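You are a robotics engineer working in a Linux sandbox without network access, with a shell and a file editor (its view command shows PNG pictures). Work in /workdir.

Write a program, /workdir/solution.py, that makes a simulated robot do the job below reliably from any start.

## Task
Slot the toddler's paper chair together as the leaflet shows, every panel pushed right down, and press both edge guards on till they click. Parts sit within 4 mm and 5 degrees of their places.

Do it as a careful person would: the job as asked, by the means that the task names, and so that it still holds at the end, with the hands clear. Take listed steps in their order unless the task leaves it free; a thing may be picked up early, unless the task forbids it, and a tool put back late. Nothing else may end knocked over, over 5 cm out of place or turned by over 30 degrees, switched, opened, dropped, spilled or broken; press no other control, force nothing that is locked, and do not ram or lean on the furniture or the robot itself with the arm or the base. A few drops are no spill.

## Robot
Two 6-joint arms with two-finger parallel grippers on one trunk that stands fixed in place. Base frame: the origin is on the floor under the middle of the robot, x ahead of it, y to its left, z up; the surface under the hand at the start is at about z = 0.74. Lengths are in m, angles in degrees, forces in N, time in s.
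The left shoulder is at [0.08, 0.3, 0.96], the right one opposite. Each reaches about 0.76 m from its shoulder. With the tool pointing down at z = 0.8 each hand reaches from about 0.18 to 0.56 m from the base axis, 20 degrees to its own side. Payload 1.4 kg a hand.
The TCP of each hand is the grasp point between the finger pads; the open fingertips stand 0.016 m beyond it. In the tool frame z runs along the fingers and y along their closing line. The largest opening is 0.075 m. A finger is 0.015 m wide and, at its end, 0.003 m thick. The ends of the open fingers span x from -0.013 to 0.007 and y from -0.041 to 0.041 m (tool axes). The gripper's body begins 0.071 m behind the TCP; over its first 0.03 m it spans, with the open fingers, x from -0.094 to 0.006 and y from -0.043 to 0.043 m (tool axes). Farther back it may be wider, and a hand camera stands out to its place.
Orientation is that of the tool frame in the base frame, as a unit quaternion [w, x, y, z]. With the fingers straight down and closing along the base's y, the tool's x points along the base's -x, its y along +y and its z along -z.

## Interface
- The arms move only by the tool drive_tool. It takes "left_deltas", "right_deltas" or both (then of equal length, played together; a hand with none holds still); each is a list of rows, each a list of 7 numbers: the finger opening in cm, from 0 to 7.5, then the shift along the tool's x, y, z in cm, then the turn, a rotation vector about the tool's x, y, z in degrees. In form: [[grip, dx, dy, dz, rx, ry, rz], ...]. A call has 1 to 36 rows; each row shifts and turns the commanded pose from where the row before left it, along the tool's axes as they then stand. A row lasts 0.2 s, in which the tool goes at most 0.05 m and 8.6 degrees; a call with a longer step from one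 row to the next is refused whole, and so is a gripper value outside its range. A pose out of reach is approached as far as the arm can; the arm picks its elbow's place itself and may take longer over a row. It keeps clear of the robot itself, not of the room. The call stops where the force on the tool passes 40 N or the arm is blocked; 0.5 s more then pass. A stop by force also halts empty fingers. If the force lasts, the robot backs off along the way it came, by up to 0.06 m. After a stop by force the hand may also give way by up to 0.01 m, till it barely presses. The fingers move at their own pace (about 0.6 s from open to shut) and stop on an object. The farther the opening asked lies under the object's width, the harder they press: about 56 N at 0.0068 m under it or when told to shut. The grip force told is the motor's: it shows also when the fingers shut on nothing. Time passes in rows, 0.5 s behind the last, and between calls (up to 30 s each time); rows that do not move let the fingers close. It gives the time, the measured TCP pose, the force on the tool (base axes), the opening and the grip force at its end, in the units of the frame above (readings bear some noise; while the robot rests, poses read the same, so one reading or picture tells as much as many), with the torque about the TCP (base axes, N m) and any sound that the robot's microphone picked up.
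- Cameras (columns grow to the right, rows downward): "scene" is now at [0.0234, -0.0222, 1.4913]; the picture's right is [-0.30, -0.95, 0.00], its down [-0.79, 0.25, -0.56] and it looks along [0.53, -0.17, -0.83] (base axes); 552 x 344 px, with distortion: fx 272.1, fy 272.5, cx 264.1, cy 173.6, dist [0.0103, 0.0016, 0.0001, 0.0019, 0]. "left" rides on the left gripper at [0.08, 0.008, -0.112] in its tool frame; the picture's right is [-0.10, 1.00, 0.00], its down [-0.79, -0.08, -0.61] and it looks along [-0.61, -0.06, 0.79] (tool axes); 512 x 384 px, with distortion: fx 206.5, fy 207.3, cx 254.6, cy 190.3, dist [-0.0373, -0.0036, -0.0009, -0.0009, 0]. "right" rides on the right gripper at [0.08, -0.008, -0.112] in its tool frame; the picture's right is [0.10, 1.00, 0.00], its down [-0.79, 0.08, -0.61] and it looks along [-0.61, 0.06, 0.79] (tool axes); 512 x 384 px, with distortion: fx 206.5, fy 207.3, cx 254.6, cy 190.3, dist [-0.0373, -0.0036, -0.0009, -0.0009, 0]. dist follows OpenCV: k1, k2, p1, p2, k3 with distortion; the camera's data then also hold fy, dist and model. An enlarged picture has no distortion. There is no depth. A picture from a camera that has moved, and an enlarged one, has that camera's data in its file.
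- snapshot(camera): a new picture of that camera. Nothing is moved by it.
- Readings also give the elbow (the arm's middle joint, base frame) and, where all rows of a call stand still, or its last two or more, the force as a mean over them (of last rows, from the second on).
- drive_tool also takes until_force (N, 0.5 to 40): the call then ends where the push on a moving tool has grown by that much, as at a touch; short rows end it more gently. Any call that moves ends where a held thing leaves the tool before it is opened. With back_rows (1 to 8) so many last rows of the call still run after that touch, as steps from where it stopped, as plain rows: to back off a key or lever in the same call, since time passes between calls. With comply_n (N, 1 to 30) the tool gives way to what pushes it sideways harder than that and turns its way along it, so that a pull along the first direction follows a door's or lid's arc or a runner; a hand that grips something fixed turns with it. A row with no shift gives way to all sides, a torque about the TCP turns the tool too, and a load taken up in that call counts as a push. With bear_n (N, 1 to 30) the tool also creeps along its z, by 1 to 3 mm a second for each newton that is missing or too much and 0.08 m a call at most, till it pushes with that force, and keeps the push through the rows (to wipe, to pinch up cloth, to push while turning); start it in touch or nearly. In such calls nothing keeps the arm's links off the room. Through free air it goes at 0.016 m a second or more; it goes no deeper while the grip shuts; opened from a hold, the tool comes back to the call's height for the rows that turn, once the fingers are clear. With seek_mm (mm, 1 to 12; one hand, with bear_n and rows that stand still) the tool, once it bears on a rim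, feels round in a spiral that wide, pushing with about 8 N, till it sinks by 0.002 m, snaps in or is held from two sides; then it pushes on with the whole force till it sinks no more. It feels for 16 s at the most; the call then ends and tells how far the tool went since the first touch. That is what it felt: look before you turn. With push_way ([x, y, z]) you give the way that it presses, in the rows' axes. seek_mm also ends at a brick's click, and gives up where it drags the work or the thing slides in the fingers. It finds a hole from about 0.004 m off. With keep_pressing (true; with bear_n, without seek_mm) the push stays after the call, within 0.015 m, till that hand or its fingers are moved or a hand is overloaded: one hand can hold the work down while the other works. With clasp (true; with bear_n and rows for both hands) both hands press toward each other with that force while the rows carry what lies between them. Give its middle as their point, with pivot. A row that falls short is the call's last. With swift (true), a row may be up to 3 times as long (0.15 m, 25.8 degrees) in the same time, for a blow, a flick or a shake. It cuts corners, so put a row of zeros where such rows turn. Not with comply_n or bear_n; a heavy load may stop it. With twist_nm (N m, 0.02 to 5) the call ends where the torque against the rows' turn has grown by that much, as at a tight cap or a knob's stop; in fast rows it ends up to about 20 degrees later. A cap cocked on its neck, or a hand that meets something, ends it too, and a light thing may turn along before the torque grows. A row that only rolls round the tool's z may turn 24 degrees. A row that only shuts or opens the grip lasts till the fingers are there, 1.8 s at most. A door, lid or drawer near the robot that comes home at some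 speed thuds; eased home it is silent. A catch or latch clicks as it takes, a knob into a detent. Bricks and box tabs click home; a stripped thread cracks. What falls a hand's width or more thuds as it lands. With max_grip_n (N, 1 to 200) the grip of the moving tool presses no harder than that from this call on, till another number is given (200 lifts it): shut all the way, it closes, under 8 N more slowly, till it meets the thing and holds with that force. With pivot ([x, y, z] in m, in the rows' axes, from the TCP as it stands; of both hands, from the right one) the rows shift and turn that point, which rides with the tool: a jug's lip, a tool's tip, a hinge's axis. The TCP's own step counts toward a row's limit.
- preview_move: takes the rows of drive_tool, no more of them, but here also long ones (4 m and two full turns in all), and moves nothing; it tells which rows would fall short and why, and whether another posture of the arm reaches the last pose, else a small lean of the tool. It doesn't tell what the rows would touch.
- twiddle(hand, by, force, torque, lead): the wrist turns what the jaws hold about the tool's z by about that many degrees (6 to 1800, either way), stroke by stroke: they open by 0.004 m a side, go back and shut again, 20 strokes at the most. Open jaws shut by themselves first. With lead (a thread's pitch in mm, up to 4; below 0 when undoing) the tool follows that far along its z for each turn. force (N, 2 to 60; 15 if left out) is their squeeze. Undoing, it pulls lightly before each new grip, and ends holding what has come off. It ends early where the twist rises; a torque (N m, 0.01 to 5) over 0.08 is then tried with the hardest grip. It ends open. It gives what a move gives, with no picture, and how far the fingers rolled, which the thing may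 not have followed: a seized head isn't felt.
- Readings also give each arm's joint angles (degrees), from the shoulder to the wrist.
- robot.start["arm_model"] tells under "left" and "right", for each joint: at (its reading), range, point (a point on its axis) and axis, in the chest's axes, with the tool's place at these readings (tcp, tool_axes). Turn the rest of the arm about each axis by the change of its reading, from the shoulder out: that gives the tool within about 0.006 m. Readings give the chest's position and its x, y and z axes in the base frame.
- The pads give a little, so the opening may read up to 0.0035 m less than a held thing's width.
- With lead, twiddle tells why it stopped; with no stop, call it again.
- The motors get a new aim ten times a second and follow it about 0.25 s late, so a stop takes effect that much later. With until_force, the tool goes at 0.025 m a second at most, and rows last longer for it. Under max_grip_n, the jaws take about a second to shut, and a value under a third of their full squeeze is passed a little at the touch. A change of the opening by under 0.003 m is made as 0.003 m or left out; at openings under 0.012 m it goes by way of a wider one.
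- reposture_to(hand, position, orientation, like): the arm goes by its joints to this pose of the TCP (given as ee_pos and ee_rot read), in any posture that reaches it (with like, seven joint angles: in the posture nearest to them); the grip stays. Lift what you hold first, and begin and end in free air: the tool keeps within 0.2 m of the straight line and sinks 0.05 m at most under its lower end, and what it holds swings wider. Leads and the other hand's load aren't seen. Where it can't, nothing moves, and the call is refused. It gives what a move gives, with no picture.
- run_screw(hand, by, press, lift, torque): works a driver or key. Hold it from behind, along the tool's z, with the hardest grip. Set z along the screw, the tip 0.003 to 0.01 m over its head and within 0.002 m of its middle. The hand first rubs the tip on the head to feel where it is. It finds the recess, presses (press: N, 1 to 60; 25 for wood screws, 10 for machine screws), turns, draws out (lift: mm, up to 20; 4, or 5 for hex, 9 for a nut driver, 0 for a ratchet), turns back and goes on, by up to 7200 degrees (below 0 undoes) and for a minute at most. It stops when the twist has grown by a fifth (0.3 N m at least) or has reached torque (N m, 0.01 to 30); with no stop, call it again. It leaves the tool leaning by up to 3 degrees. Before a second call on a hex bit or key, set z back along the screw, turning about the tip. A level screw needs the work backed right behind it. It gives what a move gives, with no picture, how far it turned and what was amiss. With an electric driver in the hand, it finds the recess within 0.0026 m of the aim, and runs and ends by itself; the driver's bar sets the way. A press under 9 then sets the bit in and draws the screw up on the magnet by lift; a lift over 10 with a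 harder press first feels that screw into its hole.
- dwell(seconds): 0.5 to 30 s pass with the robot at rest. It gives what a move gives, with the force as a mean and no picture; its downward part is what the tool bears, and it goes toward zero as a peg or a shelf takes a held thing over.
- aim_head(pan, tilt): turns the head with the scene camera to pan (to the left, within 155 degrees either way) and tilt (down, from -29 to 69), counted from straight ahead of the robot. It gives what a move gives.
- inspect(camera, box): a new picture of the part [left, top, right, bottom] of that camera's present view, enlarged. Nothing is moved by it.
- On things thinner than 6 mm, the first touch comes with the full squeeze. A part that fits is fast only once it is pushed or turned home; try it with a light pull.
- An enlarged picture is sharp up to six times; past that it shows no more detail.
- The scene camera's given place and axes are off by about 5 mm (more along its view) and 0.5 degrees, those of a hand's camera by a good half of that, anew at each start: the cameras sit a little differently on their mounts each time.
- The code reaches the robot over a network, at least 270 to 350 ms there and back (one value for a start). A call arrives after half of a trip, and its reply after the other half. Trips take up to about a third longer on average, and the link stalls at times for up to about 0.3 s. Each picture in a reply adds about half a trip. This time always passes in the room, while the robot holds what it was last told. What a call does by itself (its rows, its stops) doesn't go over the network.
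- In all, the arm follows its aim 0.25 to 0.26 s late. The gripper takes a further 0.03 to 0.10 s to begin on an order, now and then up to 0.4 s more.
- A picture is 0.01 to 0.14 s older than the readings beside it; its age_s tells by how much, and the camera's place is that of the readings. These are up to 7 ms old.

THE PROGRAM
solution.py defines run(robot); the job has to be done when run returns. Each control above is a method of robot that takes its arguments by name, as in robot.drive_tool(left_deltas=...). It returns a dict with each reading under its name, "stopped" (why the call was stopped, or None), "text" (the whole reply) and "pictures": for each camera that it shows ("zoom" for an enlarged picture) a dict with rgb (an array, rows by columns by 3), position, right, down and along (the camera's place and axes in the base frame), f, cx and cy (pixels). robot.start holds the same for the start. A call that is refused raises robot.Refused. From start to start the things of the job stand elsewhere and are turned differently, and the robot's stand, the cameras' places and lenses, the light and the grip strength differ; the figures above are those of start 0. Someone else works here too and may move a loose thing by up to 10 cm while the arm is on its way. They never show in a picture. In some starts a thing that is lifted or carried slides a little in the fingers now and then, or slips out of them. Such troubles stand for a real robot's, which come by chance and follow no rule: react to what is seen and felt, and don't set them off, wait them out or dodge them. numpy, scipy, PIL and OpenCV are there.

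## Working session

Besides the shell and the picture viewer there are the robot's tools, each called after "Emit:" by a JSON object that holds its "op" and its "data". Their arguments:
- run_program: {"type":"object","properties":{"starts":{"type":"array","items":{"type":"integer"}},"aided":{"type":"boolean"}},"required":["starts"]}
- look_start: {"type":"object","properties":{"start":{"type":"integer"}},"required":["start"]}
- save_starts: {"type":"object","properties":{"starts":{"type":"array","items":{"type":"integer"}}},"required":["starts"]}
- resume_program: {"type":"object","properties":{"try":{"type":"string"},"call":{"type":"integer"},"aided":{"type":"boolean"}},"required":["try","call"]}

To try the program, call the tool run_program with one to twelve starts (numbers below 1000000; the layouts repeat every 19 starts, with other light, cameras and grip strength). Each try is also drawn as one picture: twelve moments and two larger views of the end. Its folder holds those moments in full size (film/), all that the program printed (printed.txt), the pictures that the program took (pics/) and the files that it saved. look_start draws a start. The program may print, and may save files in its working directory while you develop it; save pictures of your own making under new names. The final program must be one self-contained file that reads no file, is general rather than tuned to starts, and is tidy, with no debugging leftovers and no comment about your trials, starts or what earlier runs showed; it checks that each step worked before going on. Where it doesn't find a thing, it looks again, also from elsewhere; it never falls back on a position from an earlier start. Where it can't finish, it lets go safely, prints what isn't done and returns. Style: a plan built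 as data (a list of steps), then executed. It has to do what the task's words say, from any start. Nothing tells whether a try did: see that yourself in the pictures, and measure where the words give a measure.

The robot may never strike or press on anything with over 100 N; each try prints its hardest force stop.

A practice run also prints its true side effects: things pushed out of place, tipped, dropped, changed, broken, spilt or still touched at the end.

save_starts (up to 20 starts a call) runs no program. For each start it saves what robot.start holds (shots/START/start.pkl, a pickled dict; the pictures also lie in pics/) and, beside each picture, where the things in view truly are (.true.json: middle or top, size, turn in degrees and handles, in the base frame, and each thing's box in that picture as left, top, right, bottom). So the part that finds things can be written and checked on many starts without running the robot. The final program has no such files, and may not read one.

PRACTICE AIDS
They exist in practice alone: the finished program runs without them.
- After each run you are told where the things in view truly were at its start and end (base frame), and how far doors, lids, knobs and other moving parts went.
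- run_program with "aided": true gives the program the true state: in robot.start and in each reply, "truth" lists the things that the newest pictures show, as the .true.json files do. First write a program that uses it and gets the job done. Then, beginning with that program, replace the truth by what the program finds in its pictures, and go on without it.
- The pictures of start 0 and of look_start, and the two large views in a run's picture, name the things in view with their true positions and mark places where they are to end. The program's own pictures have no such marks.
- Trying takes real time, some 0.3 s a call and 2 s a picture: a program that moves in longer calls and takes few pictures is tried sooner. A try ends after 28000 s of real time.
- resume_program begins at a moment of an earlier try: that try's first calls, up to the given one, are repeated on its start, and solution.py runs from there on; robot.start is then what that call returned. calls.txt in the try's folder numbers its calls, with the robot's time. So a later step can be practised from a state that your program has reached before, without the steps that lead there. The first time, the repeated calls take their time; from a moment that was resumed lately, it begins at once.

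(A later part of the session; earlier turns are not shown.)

View /workdir/runs/020_start47/film.png

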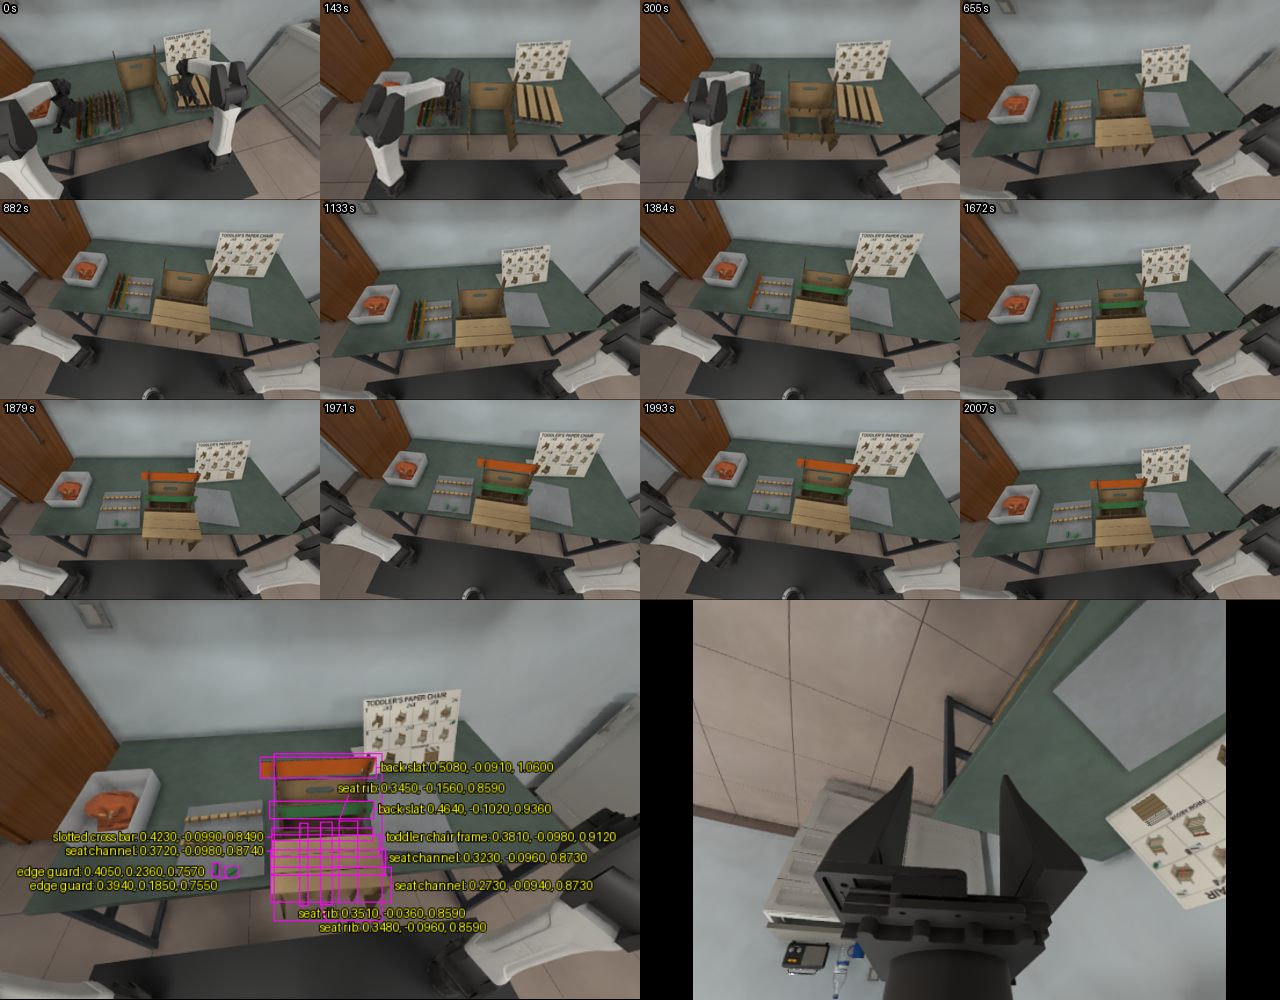

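```bash
cd /workdir/dev; wc -l src/*; cat src/10_base.py src/85_frame.py
```

```text
    73 src/10_base.py
   130 src/20_shapes.py
   340 src/30_vision.py
   158 src/40_arm.py
   143 src/45_fallen.py
   321 src/50_hand.py
   306 src/60_cell.py
   298 src/65_grips.py
   228 src/70_panels.py
   128 src/75_slats.py
   285 src/80_guards.py
    89 src/85_frame.py
   116 src/90_run.py
  2615 total
"""Slots the toddler's paper chair together and presses its two edge guards on.

Every part is found by fitting its outline to pictures of the head and hand cameras.
The same fit tells where a hand and what it holds truly are, and steers them.
"""
import collections
import contextlib
import functools
import itertools

import cv2
import numpy as np
from scipy.spatial.transform import Rotation

cv2.setNumThreads(1)

MM = 0.001
DEG = np.pi / 180
X, Y, Z = np.eye(3)


# ---------------------------------------------------------------- poses

def pose(turn=None, at=None):
    """A 4 x 4 pose from a rotation (matrix or vector) and a position."""
    T = np.eye(4)
    if turn is not None:
        turn = np.asarray(turn, float)
        T[:3, :3] = turn if turn.ndim == 2 else cv2.Rodrigues(turn)[0]
    if at is not None:
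        T[:3, 3] = at
    return T


def shift(at):
    return pose(None, at)


def inverse(T):
    return pose(T[:3, :3].T, -T[:3, :3].T @ T[:3, 3])


def apply(T, points):
    return np.asarray(points) @ T[:3, :3].T + T[:3, 3]


def turn_of(T):
    return Rotation.from_matrix(T[:3, :3]).as_rotvec()


def twist(A, B):
    """Shift and turn that lead from pose A to pose B, in the axes of A."""
    D = inverse(A) @ B
    return np.r_[D[:3, 3], turn_of(D)]


def moved(T, step):
    return T @ pose(step[3:], step[:3])


def heading(T):
    return np.arctan2(T[1, 0], T[0, 0])


def unit(v):
    return v / np.maximum(np.linalg.norm(v, axis=-1, keepdims=True), 1e-12)


def spread(shift_mm, turn_deg):
    """Standard deviations of a pose, each given once or per axis."""
    return np.r_[np.broadcast_to(shift_mm, 3) * MM, np.broadcast_to(turn_deg, 3) * DEG]


# ---------------------------------------------------------------- pulling the frame within reach

FOOTPRINT = np.array([(x, y, 5) for x in np.linspace(-148, 148, 16) for y in (-SIDE_Y - 3, SIDE_Y + 3)]) * MM


def step_ease(cell, step):
    """How easily a step can be done with the frame where it is now."""
    if step.do is put_guard_on:
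        grips, widths = guard_grips()
        poses = cell.frame.T @ step.place @ grips[widths < 0.02]
        return max(hand.ease((raised(poses, 0.03), 0.03, []), (poses, 0.03, cell.fixtures())).max() for hand in cell.hands)
    parts = cell.waiting(step.part)
    if step.do is slot_slat:
        return plan_edge_grips(cell, parts[0], step.place)[0]
    things = cell.things
    part = sorted(parts, key=lambda part: part.T[1, 3])[-1 if step.place[0, 3] < -0.1 else 0]
    cell.things = [b for b in things if b is part or not b.on]
    ease = plan_top_grip(cell, getattr(cell, KINDS[part.shape].side), part, step.place)[0]
    cell.things = things
    return ease


def best_frame_pose(cell, steps):
    """The nearest pose, with a free way to it, at which the frame is well within reach for all steps; None if it is now."""
    home, steps = cell.frame.T, list(steps)
    neighbours = [b for b in cell.fixtures(cell.frame) if b is not TABLE]

    def gap(poses):
        points = carried(poses, np.vstack([FOOTPRINT, FOOTPRINT + Z * 0.035]))
        return clearance(points, np.zeros(points.shape[1]), neighbours)

    moves = np.array(list(itertools.product(range(0, -140, -15), range(-45, 46, 15), [0], [0], [0], range(-28, 29, 4))))
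    costs = np.hypot(moves[:, 0], moves[:, 1]) / 40 + abs(moves[:, 5]) / 12
    moves = moves * spread(1, 1)
    ways = np.min([gap(np.array([moved(home, move * share) for move in moves])) for share in (0.3, 0.65, 1)], axis=0)
    free = ways >= min(0.014, gap(home[None])[0] - 2 * MM)
    best = -np.inf, None
    for cost, move in sorted(zip(costs[free], moves[free]), key=lambda option: option[0]):
        cell.frame.T, merit = moved(home, move), 10 - cost
        for step in steps[:]:
            if merit <= best[0]:
                break
            ease = step_ease(cell, step) - cost + 3 * (not cost)
            if ease < merit:
                merit = ease
                steps.sort(key=lambda other: other is not step)
        if merit > best[0]:
            best = merit, cell.frame.T if cost else None
    cell.frame.T = home
    print("   frame", round(best[0], 1), best[1] is not None and (twist(home, best[1]) * [1e3, 1e3, 1e3, 57, 57, 57]).round())
    return best[1]


def drag_frame(cell, goal):
    """Takes the frame by the top edge of a side and slides it over the table."""
    options = list(itertools.product((-58.5, -8.5), range(-20, 61, 10), (0, 180)))
    choices = []
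    for hand in cell.hands:
        grips = np.array([top_grip(np.array([x, hand.arm.sign * SIDE_Y, SEAT - 8]) * MM, tilt * DEG, spin * DEG)
                          for x, tilt, spin in options])
        others = cell.fixtures(cell.frame)
        ease = hand.ease((raised(cell.frame.T @ grips, 0.075), 0.026, []), (cell.frame.T @ grips, 0.026, cell.fixtures()),
                         (goal @ grips, 0.026, others))
        choices += [(e - abs(tilt - 20) / 20 + x / 50, hand, grip) for e, grip, (x, tilt, _) in zip(ease, grips, options)]
    _, hand, grip = max(choices, key=lambda choice: choice[0])
    cell.make_way(hand)
    get_bearings(cell, hand, cell.frame)
    start = cell.frame.T
    grasp(cell, hand, cell.frame, Grip(grip, Z, 0.006, 0.026, 200, 0))
    hand.straight(goal @ inverse(start) @ hand.offsets.true(hand.aim())[0][0], until_force=20)
    hand.grip(0.026)
    cell.frame.T = goal
    hand.straight(raised(hand.where(), 0.05))
    hand.park()
    cell.survey()


def bring_frame_near(cell, *_):
    """Looks the table over, and draws the frame nearer if some place in it is out of reach."""
    if not cell.beyond:
        cell.survey()
    for _ in range(3):
        goal = best_frame_pose(cell, [step for step in PLAN if step.place is not None])
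        if goal is None:
            return
        drag_frame(cell, goal)
        print("   dragged", (twist(goal, cell.frame.T) * [1e3, 1e3, 1e3, 57, 57, 57]).round())
```

```bash
cd /workdir/dev; cat src/60_cell.py
```

```text
# ---------------------------------------------------------------- what stands where

HEAD_AIMS = (0, 53), (8, 58), (-6, 50)
ON_TABLE = spread([2, 2, 0.3], [0.05, 0.05, 0.4])
IN_HAND = spread([3, 2, 3], [0.6, 2.5, 0.6]), spread([3, 2, 3], [2.2, 2.5, 1])  # thin things, wide things
TABLE = Body("table", Shape([((-300, 1500), (-1500, 1500), (640, 740))]), np.eye(4))
TRUNK = Body("trunk", Shape([((-300, 170), (-450, 450), (640, 862)), ((-300, 10), (-70, 70), (640, 1600)),
                             ((-300, 80), (-110, 110), (1400, 1600))]), np.eye(4))
RACK = [("rear bar", BAR, 0, -119, "brown"), ("front bar", BAR, 0, -85, "brown"),  # panels in the stand's axes
        ("right rib", RIB, 40, -51, "brown"), ("middle rib", RIB, 40, -17, "brown"), ("left rib", RIB, 40, 17, "brown"),
        ("yellow slat", SLAT, 0, 51, "yellow"), ("green slat", SLAT, 0, 85, "green"), ("red slat", SLAT, 0, 119, "red")]
SHAPES = {"channel": CHANNEL, **{name: shape for name, shape, *_ in RACK}}


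class Cell:
    """The robot and everything on its table."""

    def __init__(self, robot):
        self.robot, self.reading = robot, dict(robot.start)
        self.left, self.right = self.hands = Hand(self, "left"), Hand(self, "right")
        self.head_fix, self.wide = np.eye(4), None
        self.frame = Body("frame", FRAME, shift(Z * TABLE_TOP))
        self.stand = Body("stand", STAND, shift(Z * TABLE_TOP), "grey")
        self.things = [self.frame, self.stand, *self.racked()]
        self.beyond, self.lost, self.heard = [], [], ""

    def call(self, control, **arguments):
        try:
            reply = getattr(self.robot, control)(**arguments)
        except self.robot.Refused as refusal:
            raise Trouble(f"{control} was refused: {refusal}") from None
        self.reading.update(reply)
        self.heard += str(reply.get("heard") or "")
        for hand in self.hands:
            if hand.load:
                hand.load.T = hand.where() @ hand.hold
                if hand.tells("opening") < hand.width - 3.5 * MM:
                    part, part.on, hand.load, hand.command = hand.load, None, None, hand.read()
                    raise Trouble(f"the {part.name} slipped out of the {hand.side} hand")
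        return reply

    def racked(self):
        """The panels as the stand holds them."""
        return [Body(name, shape, self.stand.T @ shift([x * MM, y * MM, PLATE * MM - shape.hull[0, 2]]), colour, self.stand)
                for name, shape, x, y, colour in RACK]

    def waiting(self, name):
        """The parts of this name that are not in the chair yet."""
        parts = [body for body in self.things if body.name == name and body.on is not self.frame]
        if not parts:
            raise Trouble(f"the {name} is not found")
        return parts

    def placed(self, name, place):
        """The part of this name that was let go at a place in the chair, if there is one."""
        return next((part for part in self.group(self.frame) if part.name == name
                     and np.linalg.norm((part.T - self.frame.T @ place)[:2, 3]) < 0.02), None)

    def group(self, body):
        return [body] + [part for part in self.things if part.on is body]

    def put(self, body, T):
        """Notes a new pose for a body and all that is slotted into it."""
        Freedom(self.group(body), body.T, ON_TABLE).move_to(T)

    def holder(self):
        return next((hand for hand in self.hands if hand.load), None)

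    def other(self, hand):
        return self.right if hand is self.left else self.left

    def fixtures(self, but=None):
        return [TABLE, TRUNK, *self.beyond, *(body for body in self.things if body is not but)]

    def obstacles(self, hand):
        return self.fixtures(hand.load) + self.other(hand).bodies()

    def make_way(self, hand):
        """Parks the other hand."""
        self.other(hand).park()

    # ------------------------------------------------------------ pictures

    def head_view(self, points=None):
        """The scene camera's picture, enlarged on these points if any are given."""
        if points is None:
            picture = self.call("snapshot", camera="scene")["pictures"]["scene"]
        else:
            picture = self.call("inspect", camera="scene", box=self.wide.box_round(points, 6))["pictures"]["zoom"]
        return View(picture, camera_pose(picture) @ self.head_fix, self.left.bodies() + self.right.bodies())

    def hand_view(self, hand, points=None):
        if points is None:
            picture = self.call("snapshot", camera=hand.side)["pictures"][hand.side]
        else:
            box = hand.camera.box_round(apply(inverse(hand.where()), points), 2.5)
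            picture = self.call("inspect", camera=hand.side, box=box)["pictures"]["zoom"]
        covers = hand.bodies()[:1] + self.other(hand).bodies()
        return View(picture, hand.where() @ inverse(hand.read()) @ camera_pose(picture), covers)

    def observe(self, hand, points, loose=(), detail=None, apart=None):
        """Corrects the places of a hand, its load and the things around from new pictures, and returns these.

        The scene camera is enlarged on points, the hand's on detail. loose pairs parts with how far they may be off;
        apart is a part that is left out of it.
        """
        near = [self.hand_view(hand)] + ([] if detail is None else [self.hand_view(hand, detail)])
        views = near + [self.head_view(points)]
        known = [b for b in self.things if b is not apart]
        standing = [b for b in known if b.on is not hand]
        tool = Body("tool", None, hand.where())
        held = [hand.load] if hand.load else []
        freedoms = [Freedom(self.group(b), b.T, ON_TABLE) for b in standing if not b.on]
        for freedom in freedoms[:2]:
            members = [b for b in freedom.members if b is not apart]
            if agreement(views[-1:], members, self.things)[1] > 100:
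                share = match(freedom, views[-1:], members, self.things, (0.9, 4), 0.68)
                if share < (0.55 if members[1:] else 0.45) + 0.12 * (np.linalg.norm(freedom.gone[:2]) > 0.012):
                    raise Unclear(f"the {members[0].name} is not where it was")
        doubt = hand.offsets.doubt(tool.T)
        freedoms.append(Freedom([tool, *near, *(v.covers[0] for v in near), *held], tool.T, spread(3 + 5 * doubt, 0.9 + 1.4 * doubt)))
        match(freedoms[-1], near, standing, self.things, (1, 1.6, 2.6), 0.66)
        singles = [Freedom([part], part.T, sigma) for part, sigma in loose]
        for single in singles:
            match(single, views, single.members, self.things, (1, 2.5), 0.66)
        for part in held:
            singles.append(Freedom([part], tool.T, IN_HAND[hand.width > 0.02]))
            plain = agreement(views[-1:], held, self.things)[1] > 45
            match(singles[-1], views, held, self.things, (0.4, 1, 2.5) if plain else (0.1, 1, 2.5), 0.8 if plain else 0.5)
        sigmas = refine(freedoms + singles, views, known, self.things, (3, 3, 2, 2, 2, 2))
        share, count = agreement(near, standing, self.things)
        if share > 0.52 and count >= 20:
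            hand.offsets.learn(hand.joints(), tool.T, sigmas[len(freedoms) - 1])
        elif count >= 100:
            raise Unclear(f"the {hand.side} hand's camera does not show what it should")
        self.note_holds()
        return views

    def note_holds(self):
        for hand in self.hands:
            if hand.load:
                hand.hold = inverse(hand.where()) @ hand.load.T

    def measure(self, hand, part, sigma, points, detail, guesses=(np.eye(4),)):
        """Fits a part to the pictures of an idle hand and of the head, from each of some guesses in its own axes.

        Returns the share of its edges that agree.
        """
        views, fits = self.observe(hand, points, (), detail, part), []
        for part.T in part.T @ np.array(guesses):
            share = match(Freedom([part], part.T, sigma), views, [part], self.things, (0.3, 1, 1.8), 0.8)
            if part.shape is SLAT:
                slide(views[-1], part, self.things)
                share = match(Freedom([part], part.T, sigma), views, [part], self.things, (0.3,), 0.8)
            fits.append((share, part.T))
        print("   guesses", np.round([share for share, _ in fits], 2))
        share, part.T = max(fits, key=lambda fit: fit[0])
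        self.note_holds()
        print("   measured", round(share, 2), ["%.2f/%d" % agreement([v], [part], self.things) for v in views])
        return share

    # ------------------------------------------------------------ finding things

    def find(self, body, xs, ys, yaws):
        """Finds the frame or the stand, with all that is slotted into it. Returns the view that shows it."""
        group, home, fits = self.group(body), body.T, []
        swept = itertools.islice(sweep(self.wide, group, xs, ys, heading(home) + yaws * DEG), 4)
        for T in itertools.chain([home] if self.beyond else [], swept):
            self.put(body, T)
            view = self.head_view(np.vstack([member.corners() for member in group]))
            before, fine = view.T, Freedom(group, body.T, spread([6, 6, 0.1], [0.01, 0.01, 1.5]))
            search(fine, [view], group)
            refine([fine, Freedom([view], view.T, self.head_spread())], [view], group)
            fits.append((agreement([view], group, self.things if self.beyond else group)[0], body.T, view))
            print("   found", body.name, round(fits[-1][0], 2))
            view.T = before
            self.put(body, home)
            if fits[-1][0] > 0.73:
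                break
        share, T, view = max(fits, key=lambda fit: fit[0], default=(0, None, None))
        if share > 0.55:
            self.put(body, T)
            return view
        if self.beyond and group == [self.stand]:
            return self.head_view(body.corners())
        raise Unclear(f"the {body.name} is not found")

    def head_spread(self):
        return spread([4, 4, 7], 0.4) * (0.1 if self.beyond else 1)

    def find_furniture(self):
        """Finds frame and stand, and levels the scene camera by them."""
        views = [self.find(self.frame, np.arange(0.28, 0.7, 0.008), np.arange(-0.28, 0.3, 0.008), np.arange(-42, 43, 3))]
        views.append(self.find(self.stand, np.arange(0.26, 0.7, 0.01), self.frame.T[1, 3] + np.arange(0.22, 0.5, 0.006),
                               np.arange(-27, 28, 3)))
        before = views[0].T
        freedoms = [Freedom(self.group(b), b.T, spread([8, 8, 0.1], [0.01, 0.01, 1.5])) for b in (self.frame, self.stand)]
        freedoms.append(Freedom(views, before, self.head_spread()))
        refine(freedoms, views, self.group(self.frame) + self.group(self.stand), reaches=(7, 6, 5, 4, 3, 2, 2, 2))
        self.head_fix = self.head_fix @ inverse(before) @ views[0].T
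        self.wide.T = self.wide.T @ inverse(before) @ views[0].T

    def missing(self, name):
        return (len(CHANNEL_X) if name == "channel" else 1) - sum(body.name == name for body in self.things)

    def find_channels(self):
        """Finds the channels that still lie to the right of the frame."""
        probe = Body("channel", CHANNEL, shift(Z * (TABLE_TOP + PLATE * MM - CHANNEL.hull[0, 2])))
        top = np.array(list(itertools.product(np.linspace(-135, 135, 10), (-15, 0, 15), [26.5]))) * MM
        self.wide.blank("brown", self.things, probe.corners()[:, 2].max())
        places = sweep(self.wide, [probe], np.arange(0.24, 0.7, 0.008), np.arange(-0.75, self.frame.T[1, 3] - 0.1, 0.005),
                       np.arange(-45, 46, 3) * DEG, self.things[:], top)
        found = []
        for T in itertools.islice((T for T in places if overlap(Body("channel", CHANNEL, T), found) < 0.3), 10):
            channel = Body("channel", CHANNEL, T)
            view = self.head_view(channel.corners())
            freedom = Freedom([channel], T @ shift(Z * CHANNEL.hull[1, 2]), spread([6, 5, 2], [5, 0.4, 2]))
            search(freedom, [view], [channel], self.things, 900)
            refine([freedom], [view], [channel], self.things)
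            if 0.5 < agreement([view], [channel], self.things)[0] < 0.9:
                gain, fitted = best_side_up(channel, [view], self.things)
                channel = fitted if gain > 30 else channel
            print("   channel", channel.T[:3, 3].round(3), "%.2f/%d" % agreement([view], [channel], self.things), "%.2f/%d" % agreement([view], [channel], self.things, True))
            if overlap(channel, found) < 0.05 and agreement([view], [channel], self.things)[0] > (0.68 if self.lost else 0.6):
                found.append(channel)
                self.things.append(channel)
            if not self.missing("channel"):
                break

    def look_from_aside(self, part):
        """Pictures of a part that is not among the known things yet, by the head and the nearer empty hand."""
        spot, views = apply(inverse(self.frame.T), part.T[:3, 3]), None
        hand = self.other(self.holder()) if self.holder() else self.left if spot[1] > -0.03 else self.right
        self.things.append(part)
        with contextlib.suppress(Trouble):
            post_watcher(self, hand, spot, self.things, 0.8)
            views = self.observe(hand, part.corners(), apart=part)
        with contextlib.suppress(Trouble):
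            hand.park()
        self.things.remove(part)
        if not views:
            self.find_furniture()
        return views or [self.head_view(part.corners())]

    def find_fallen(self, part, scatter):
        """Looks round where a part was lost, and then closely at the likeliest place."""
        places = [self.frame.T @ step.place for step in PLAN if step.part == part.name]
        slots = places + [body.T for body in self.racked() if body.name == part.name]
        views = [self.head_view(cube_round(np.r_[part.T[:2, 3], 0.8], np.array([0.13 + scatter, 0.13 + scatter, 0.04])))]
        gain, probe = best_fit(part, slots + fallen_poses(part, views, self.things, scatter), views, self.things)
        print("   glimpsed", part.name, round(gain), probe and probe.T[:3, 3].round(3))
        if gain > 4 or scatter > 0.1:
            if gain <= 4:
                probe = Body(part.name, part.shape, pose(Z * heading(part.T), [*part.T[:2, 3], 0.8]), part.colour)
            views = self.look_from_aside(probe)
            poses = fallen_poses(probe, views, self.things, 0.025 if gain > 4 else 0.07, 30000)
            gain, probe = best_fit(part, [probe.T, *slots, *poses], views, self.things)
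        if gain > 4:
            gain, probe = best_side_up(probe, views, self.things)
        if gain > 8:
            print("   fallen", part.name, round(gain), "%.2f/%d" % agreement(views, [probe], self.things), probe.T[:3, 3].round(3), round(heading(probe.T) / DEG), probe.T[2, :3].round(2))
            near = [0.008, 0.008, 0.02 if part.shape is SLAT else 0.01]
            if probe.T[2, 2] > 0.95 and any((abs(twist(T, probe.T)[:3]) < near).all() for T in places):
                probe.on = self.frame
            self.things.append(probe)

    def survey(self):
        """With both arms parked: finds everything that is not in a hand, with the head turned otherwise if need be."""
        self.lost += [body for body in self.things if not body.on and body.name in SHAPES]
        for aim, scatter in zip(HEAD_AIMS, (0.07, 0.11, 0.2)):
            self.call("aim_head", pan=aim[0], tilt=aim[1])
            self.wide = self.head_view()
            self.things = [b for b in self.things if b.on or b in (self.frame, self.stand)]
            try:
                self.find_furniture()
            except Unclear:
                if aim == HEAD_AIMS[-1]:
                    raise
                continue
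            if self.missing("channel"):
                self.find_channels()
            for part in self.lost:
                if self.missing(part.name) and overlap(part, [b for b in self.things if b.name == part.name]) < 0.5:
                    self.find_fallen(part, scatter)
            if not any(map(self.missing, SHAPES)):
                self.lost = []
                break
        self.beyond = self.beyond or self.unknown_ground()

    def unknown_ground(self):
        """Boxes that keep the arms from whatever else stands behind the channels or left of the stand."""
        back = max(channel.corners()[:, 0].max() for channel in self.waiting("channel")) / MM + 30
        side, left = (f(b.corners()[:, 1]) / MM for f, b in ((np.min, self.frame), (np.max, self.stand)))
        return [Body("beyond", Shape([box]), np.eye(4)) for box in (((back, 1200), (-900, side - 30), (740, 1010)),
                                                                  ((100, 1200), (left + 50, 1200), (740, 870)))]

    def open_view(self):
        """Raises both hands and swings them out of the scene camera's way."""
        rows = {}
        for hand in self.hands:
            raised = hand.arm.solve(shift(Z * 0.12) @ hand.command)[0][0]
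            rows[hand.side + "_deltas"] = hand.rows(hand.paced([hand.aim(), raised, PARKED]))
        length = max(map(len, rows.values()))
        self.call("drive_tool", **{k: r + [[r[-1][0], 0, 0, 0, 0, 0, 0]] * (length - len(r)) for k, r in rows.items()})
```

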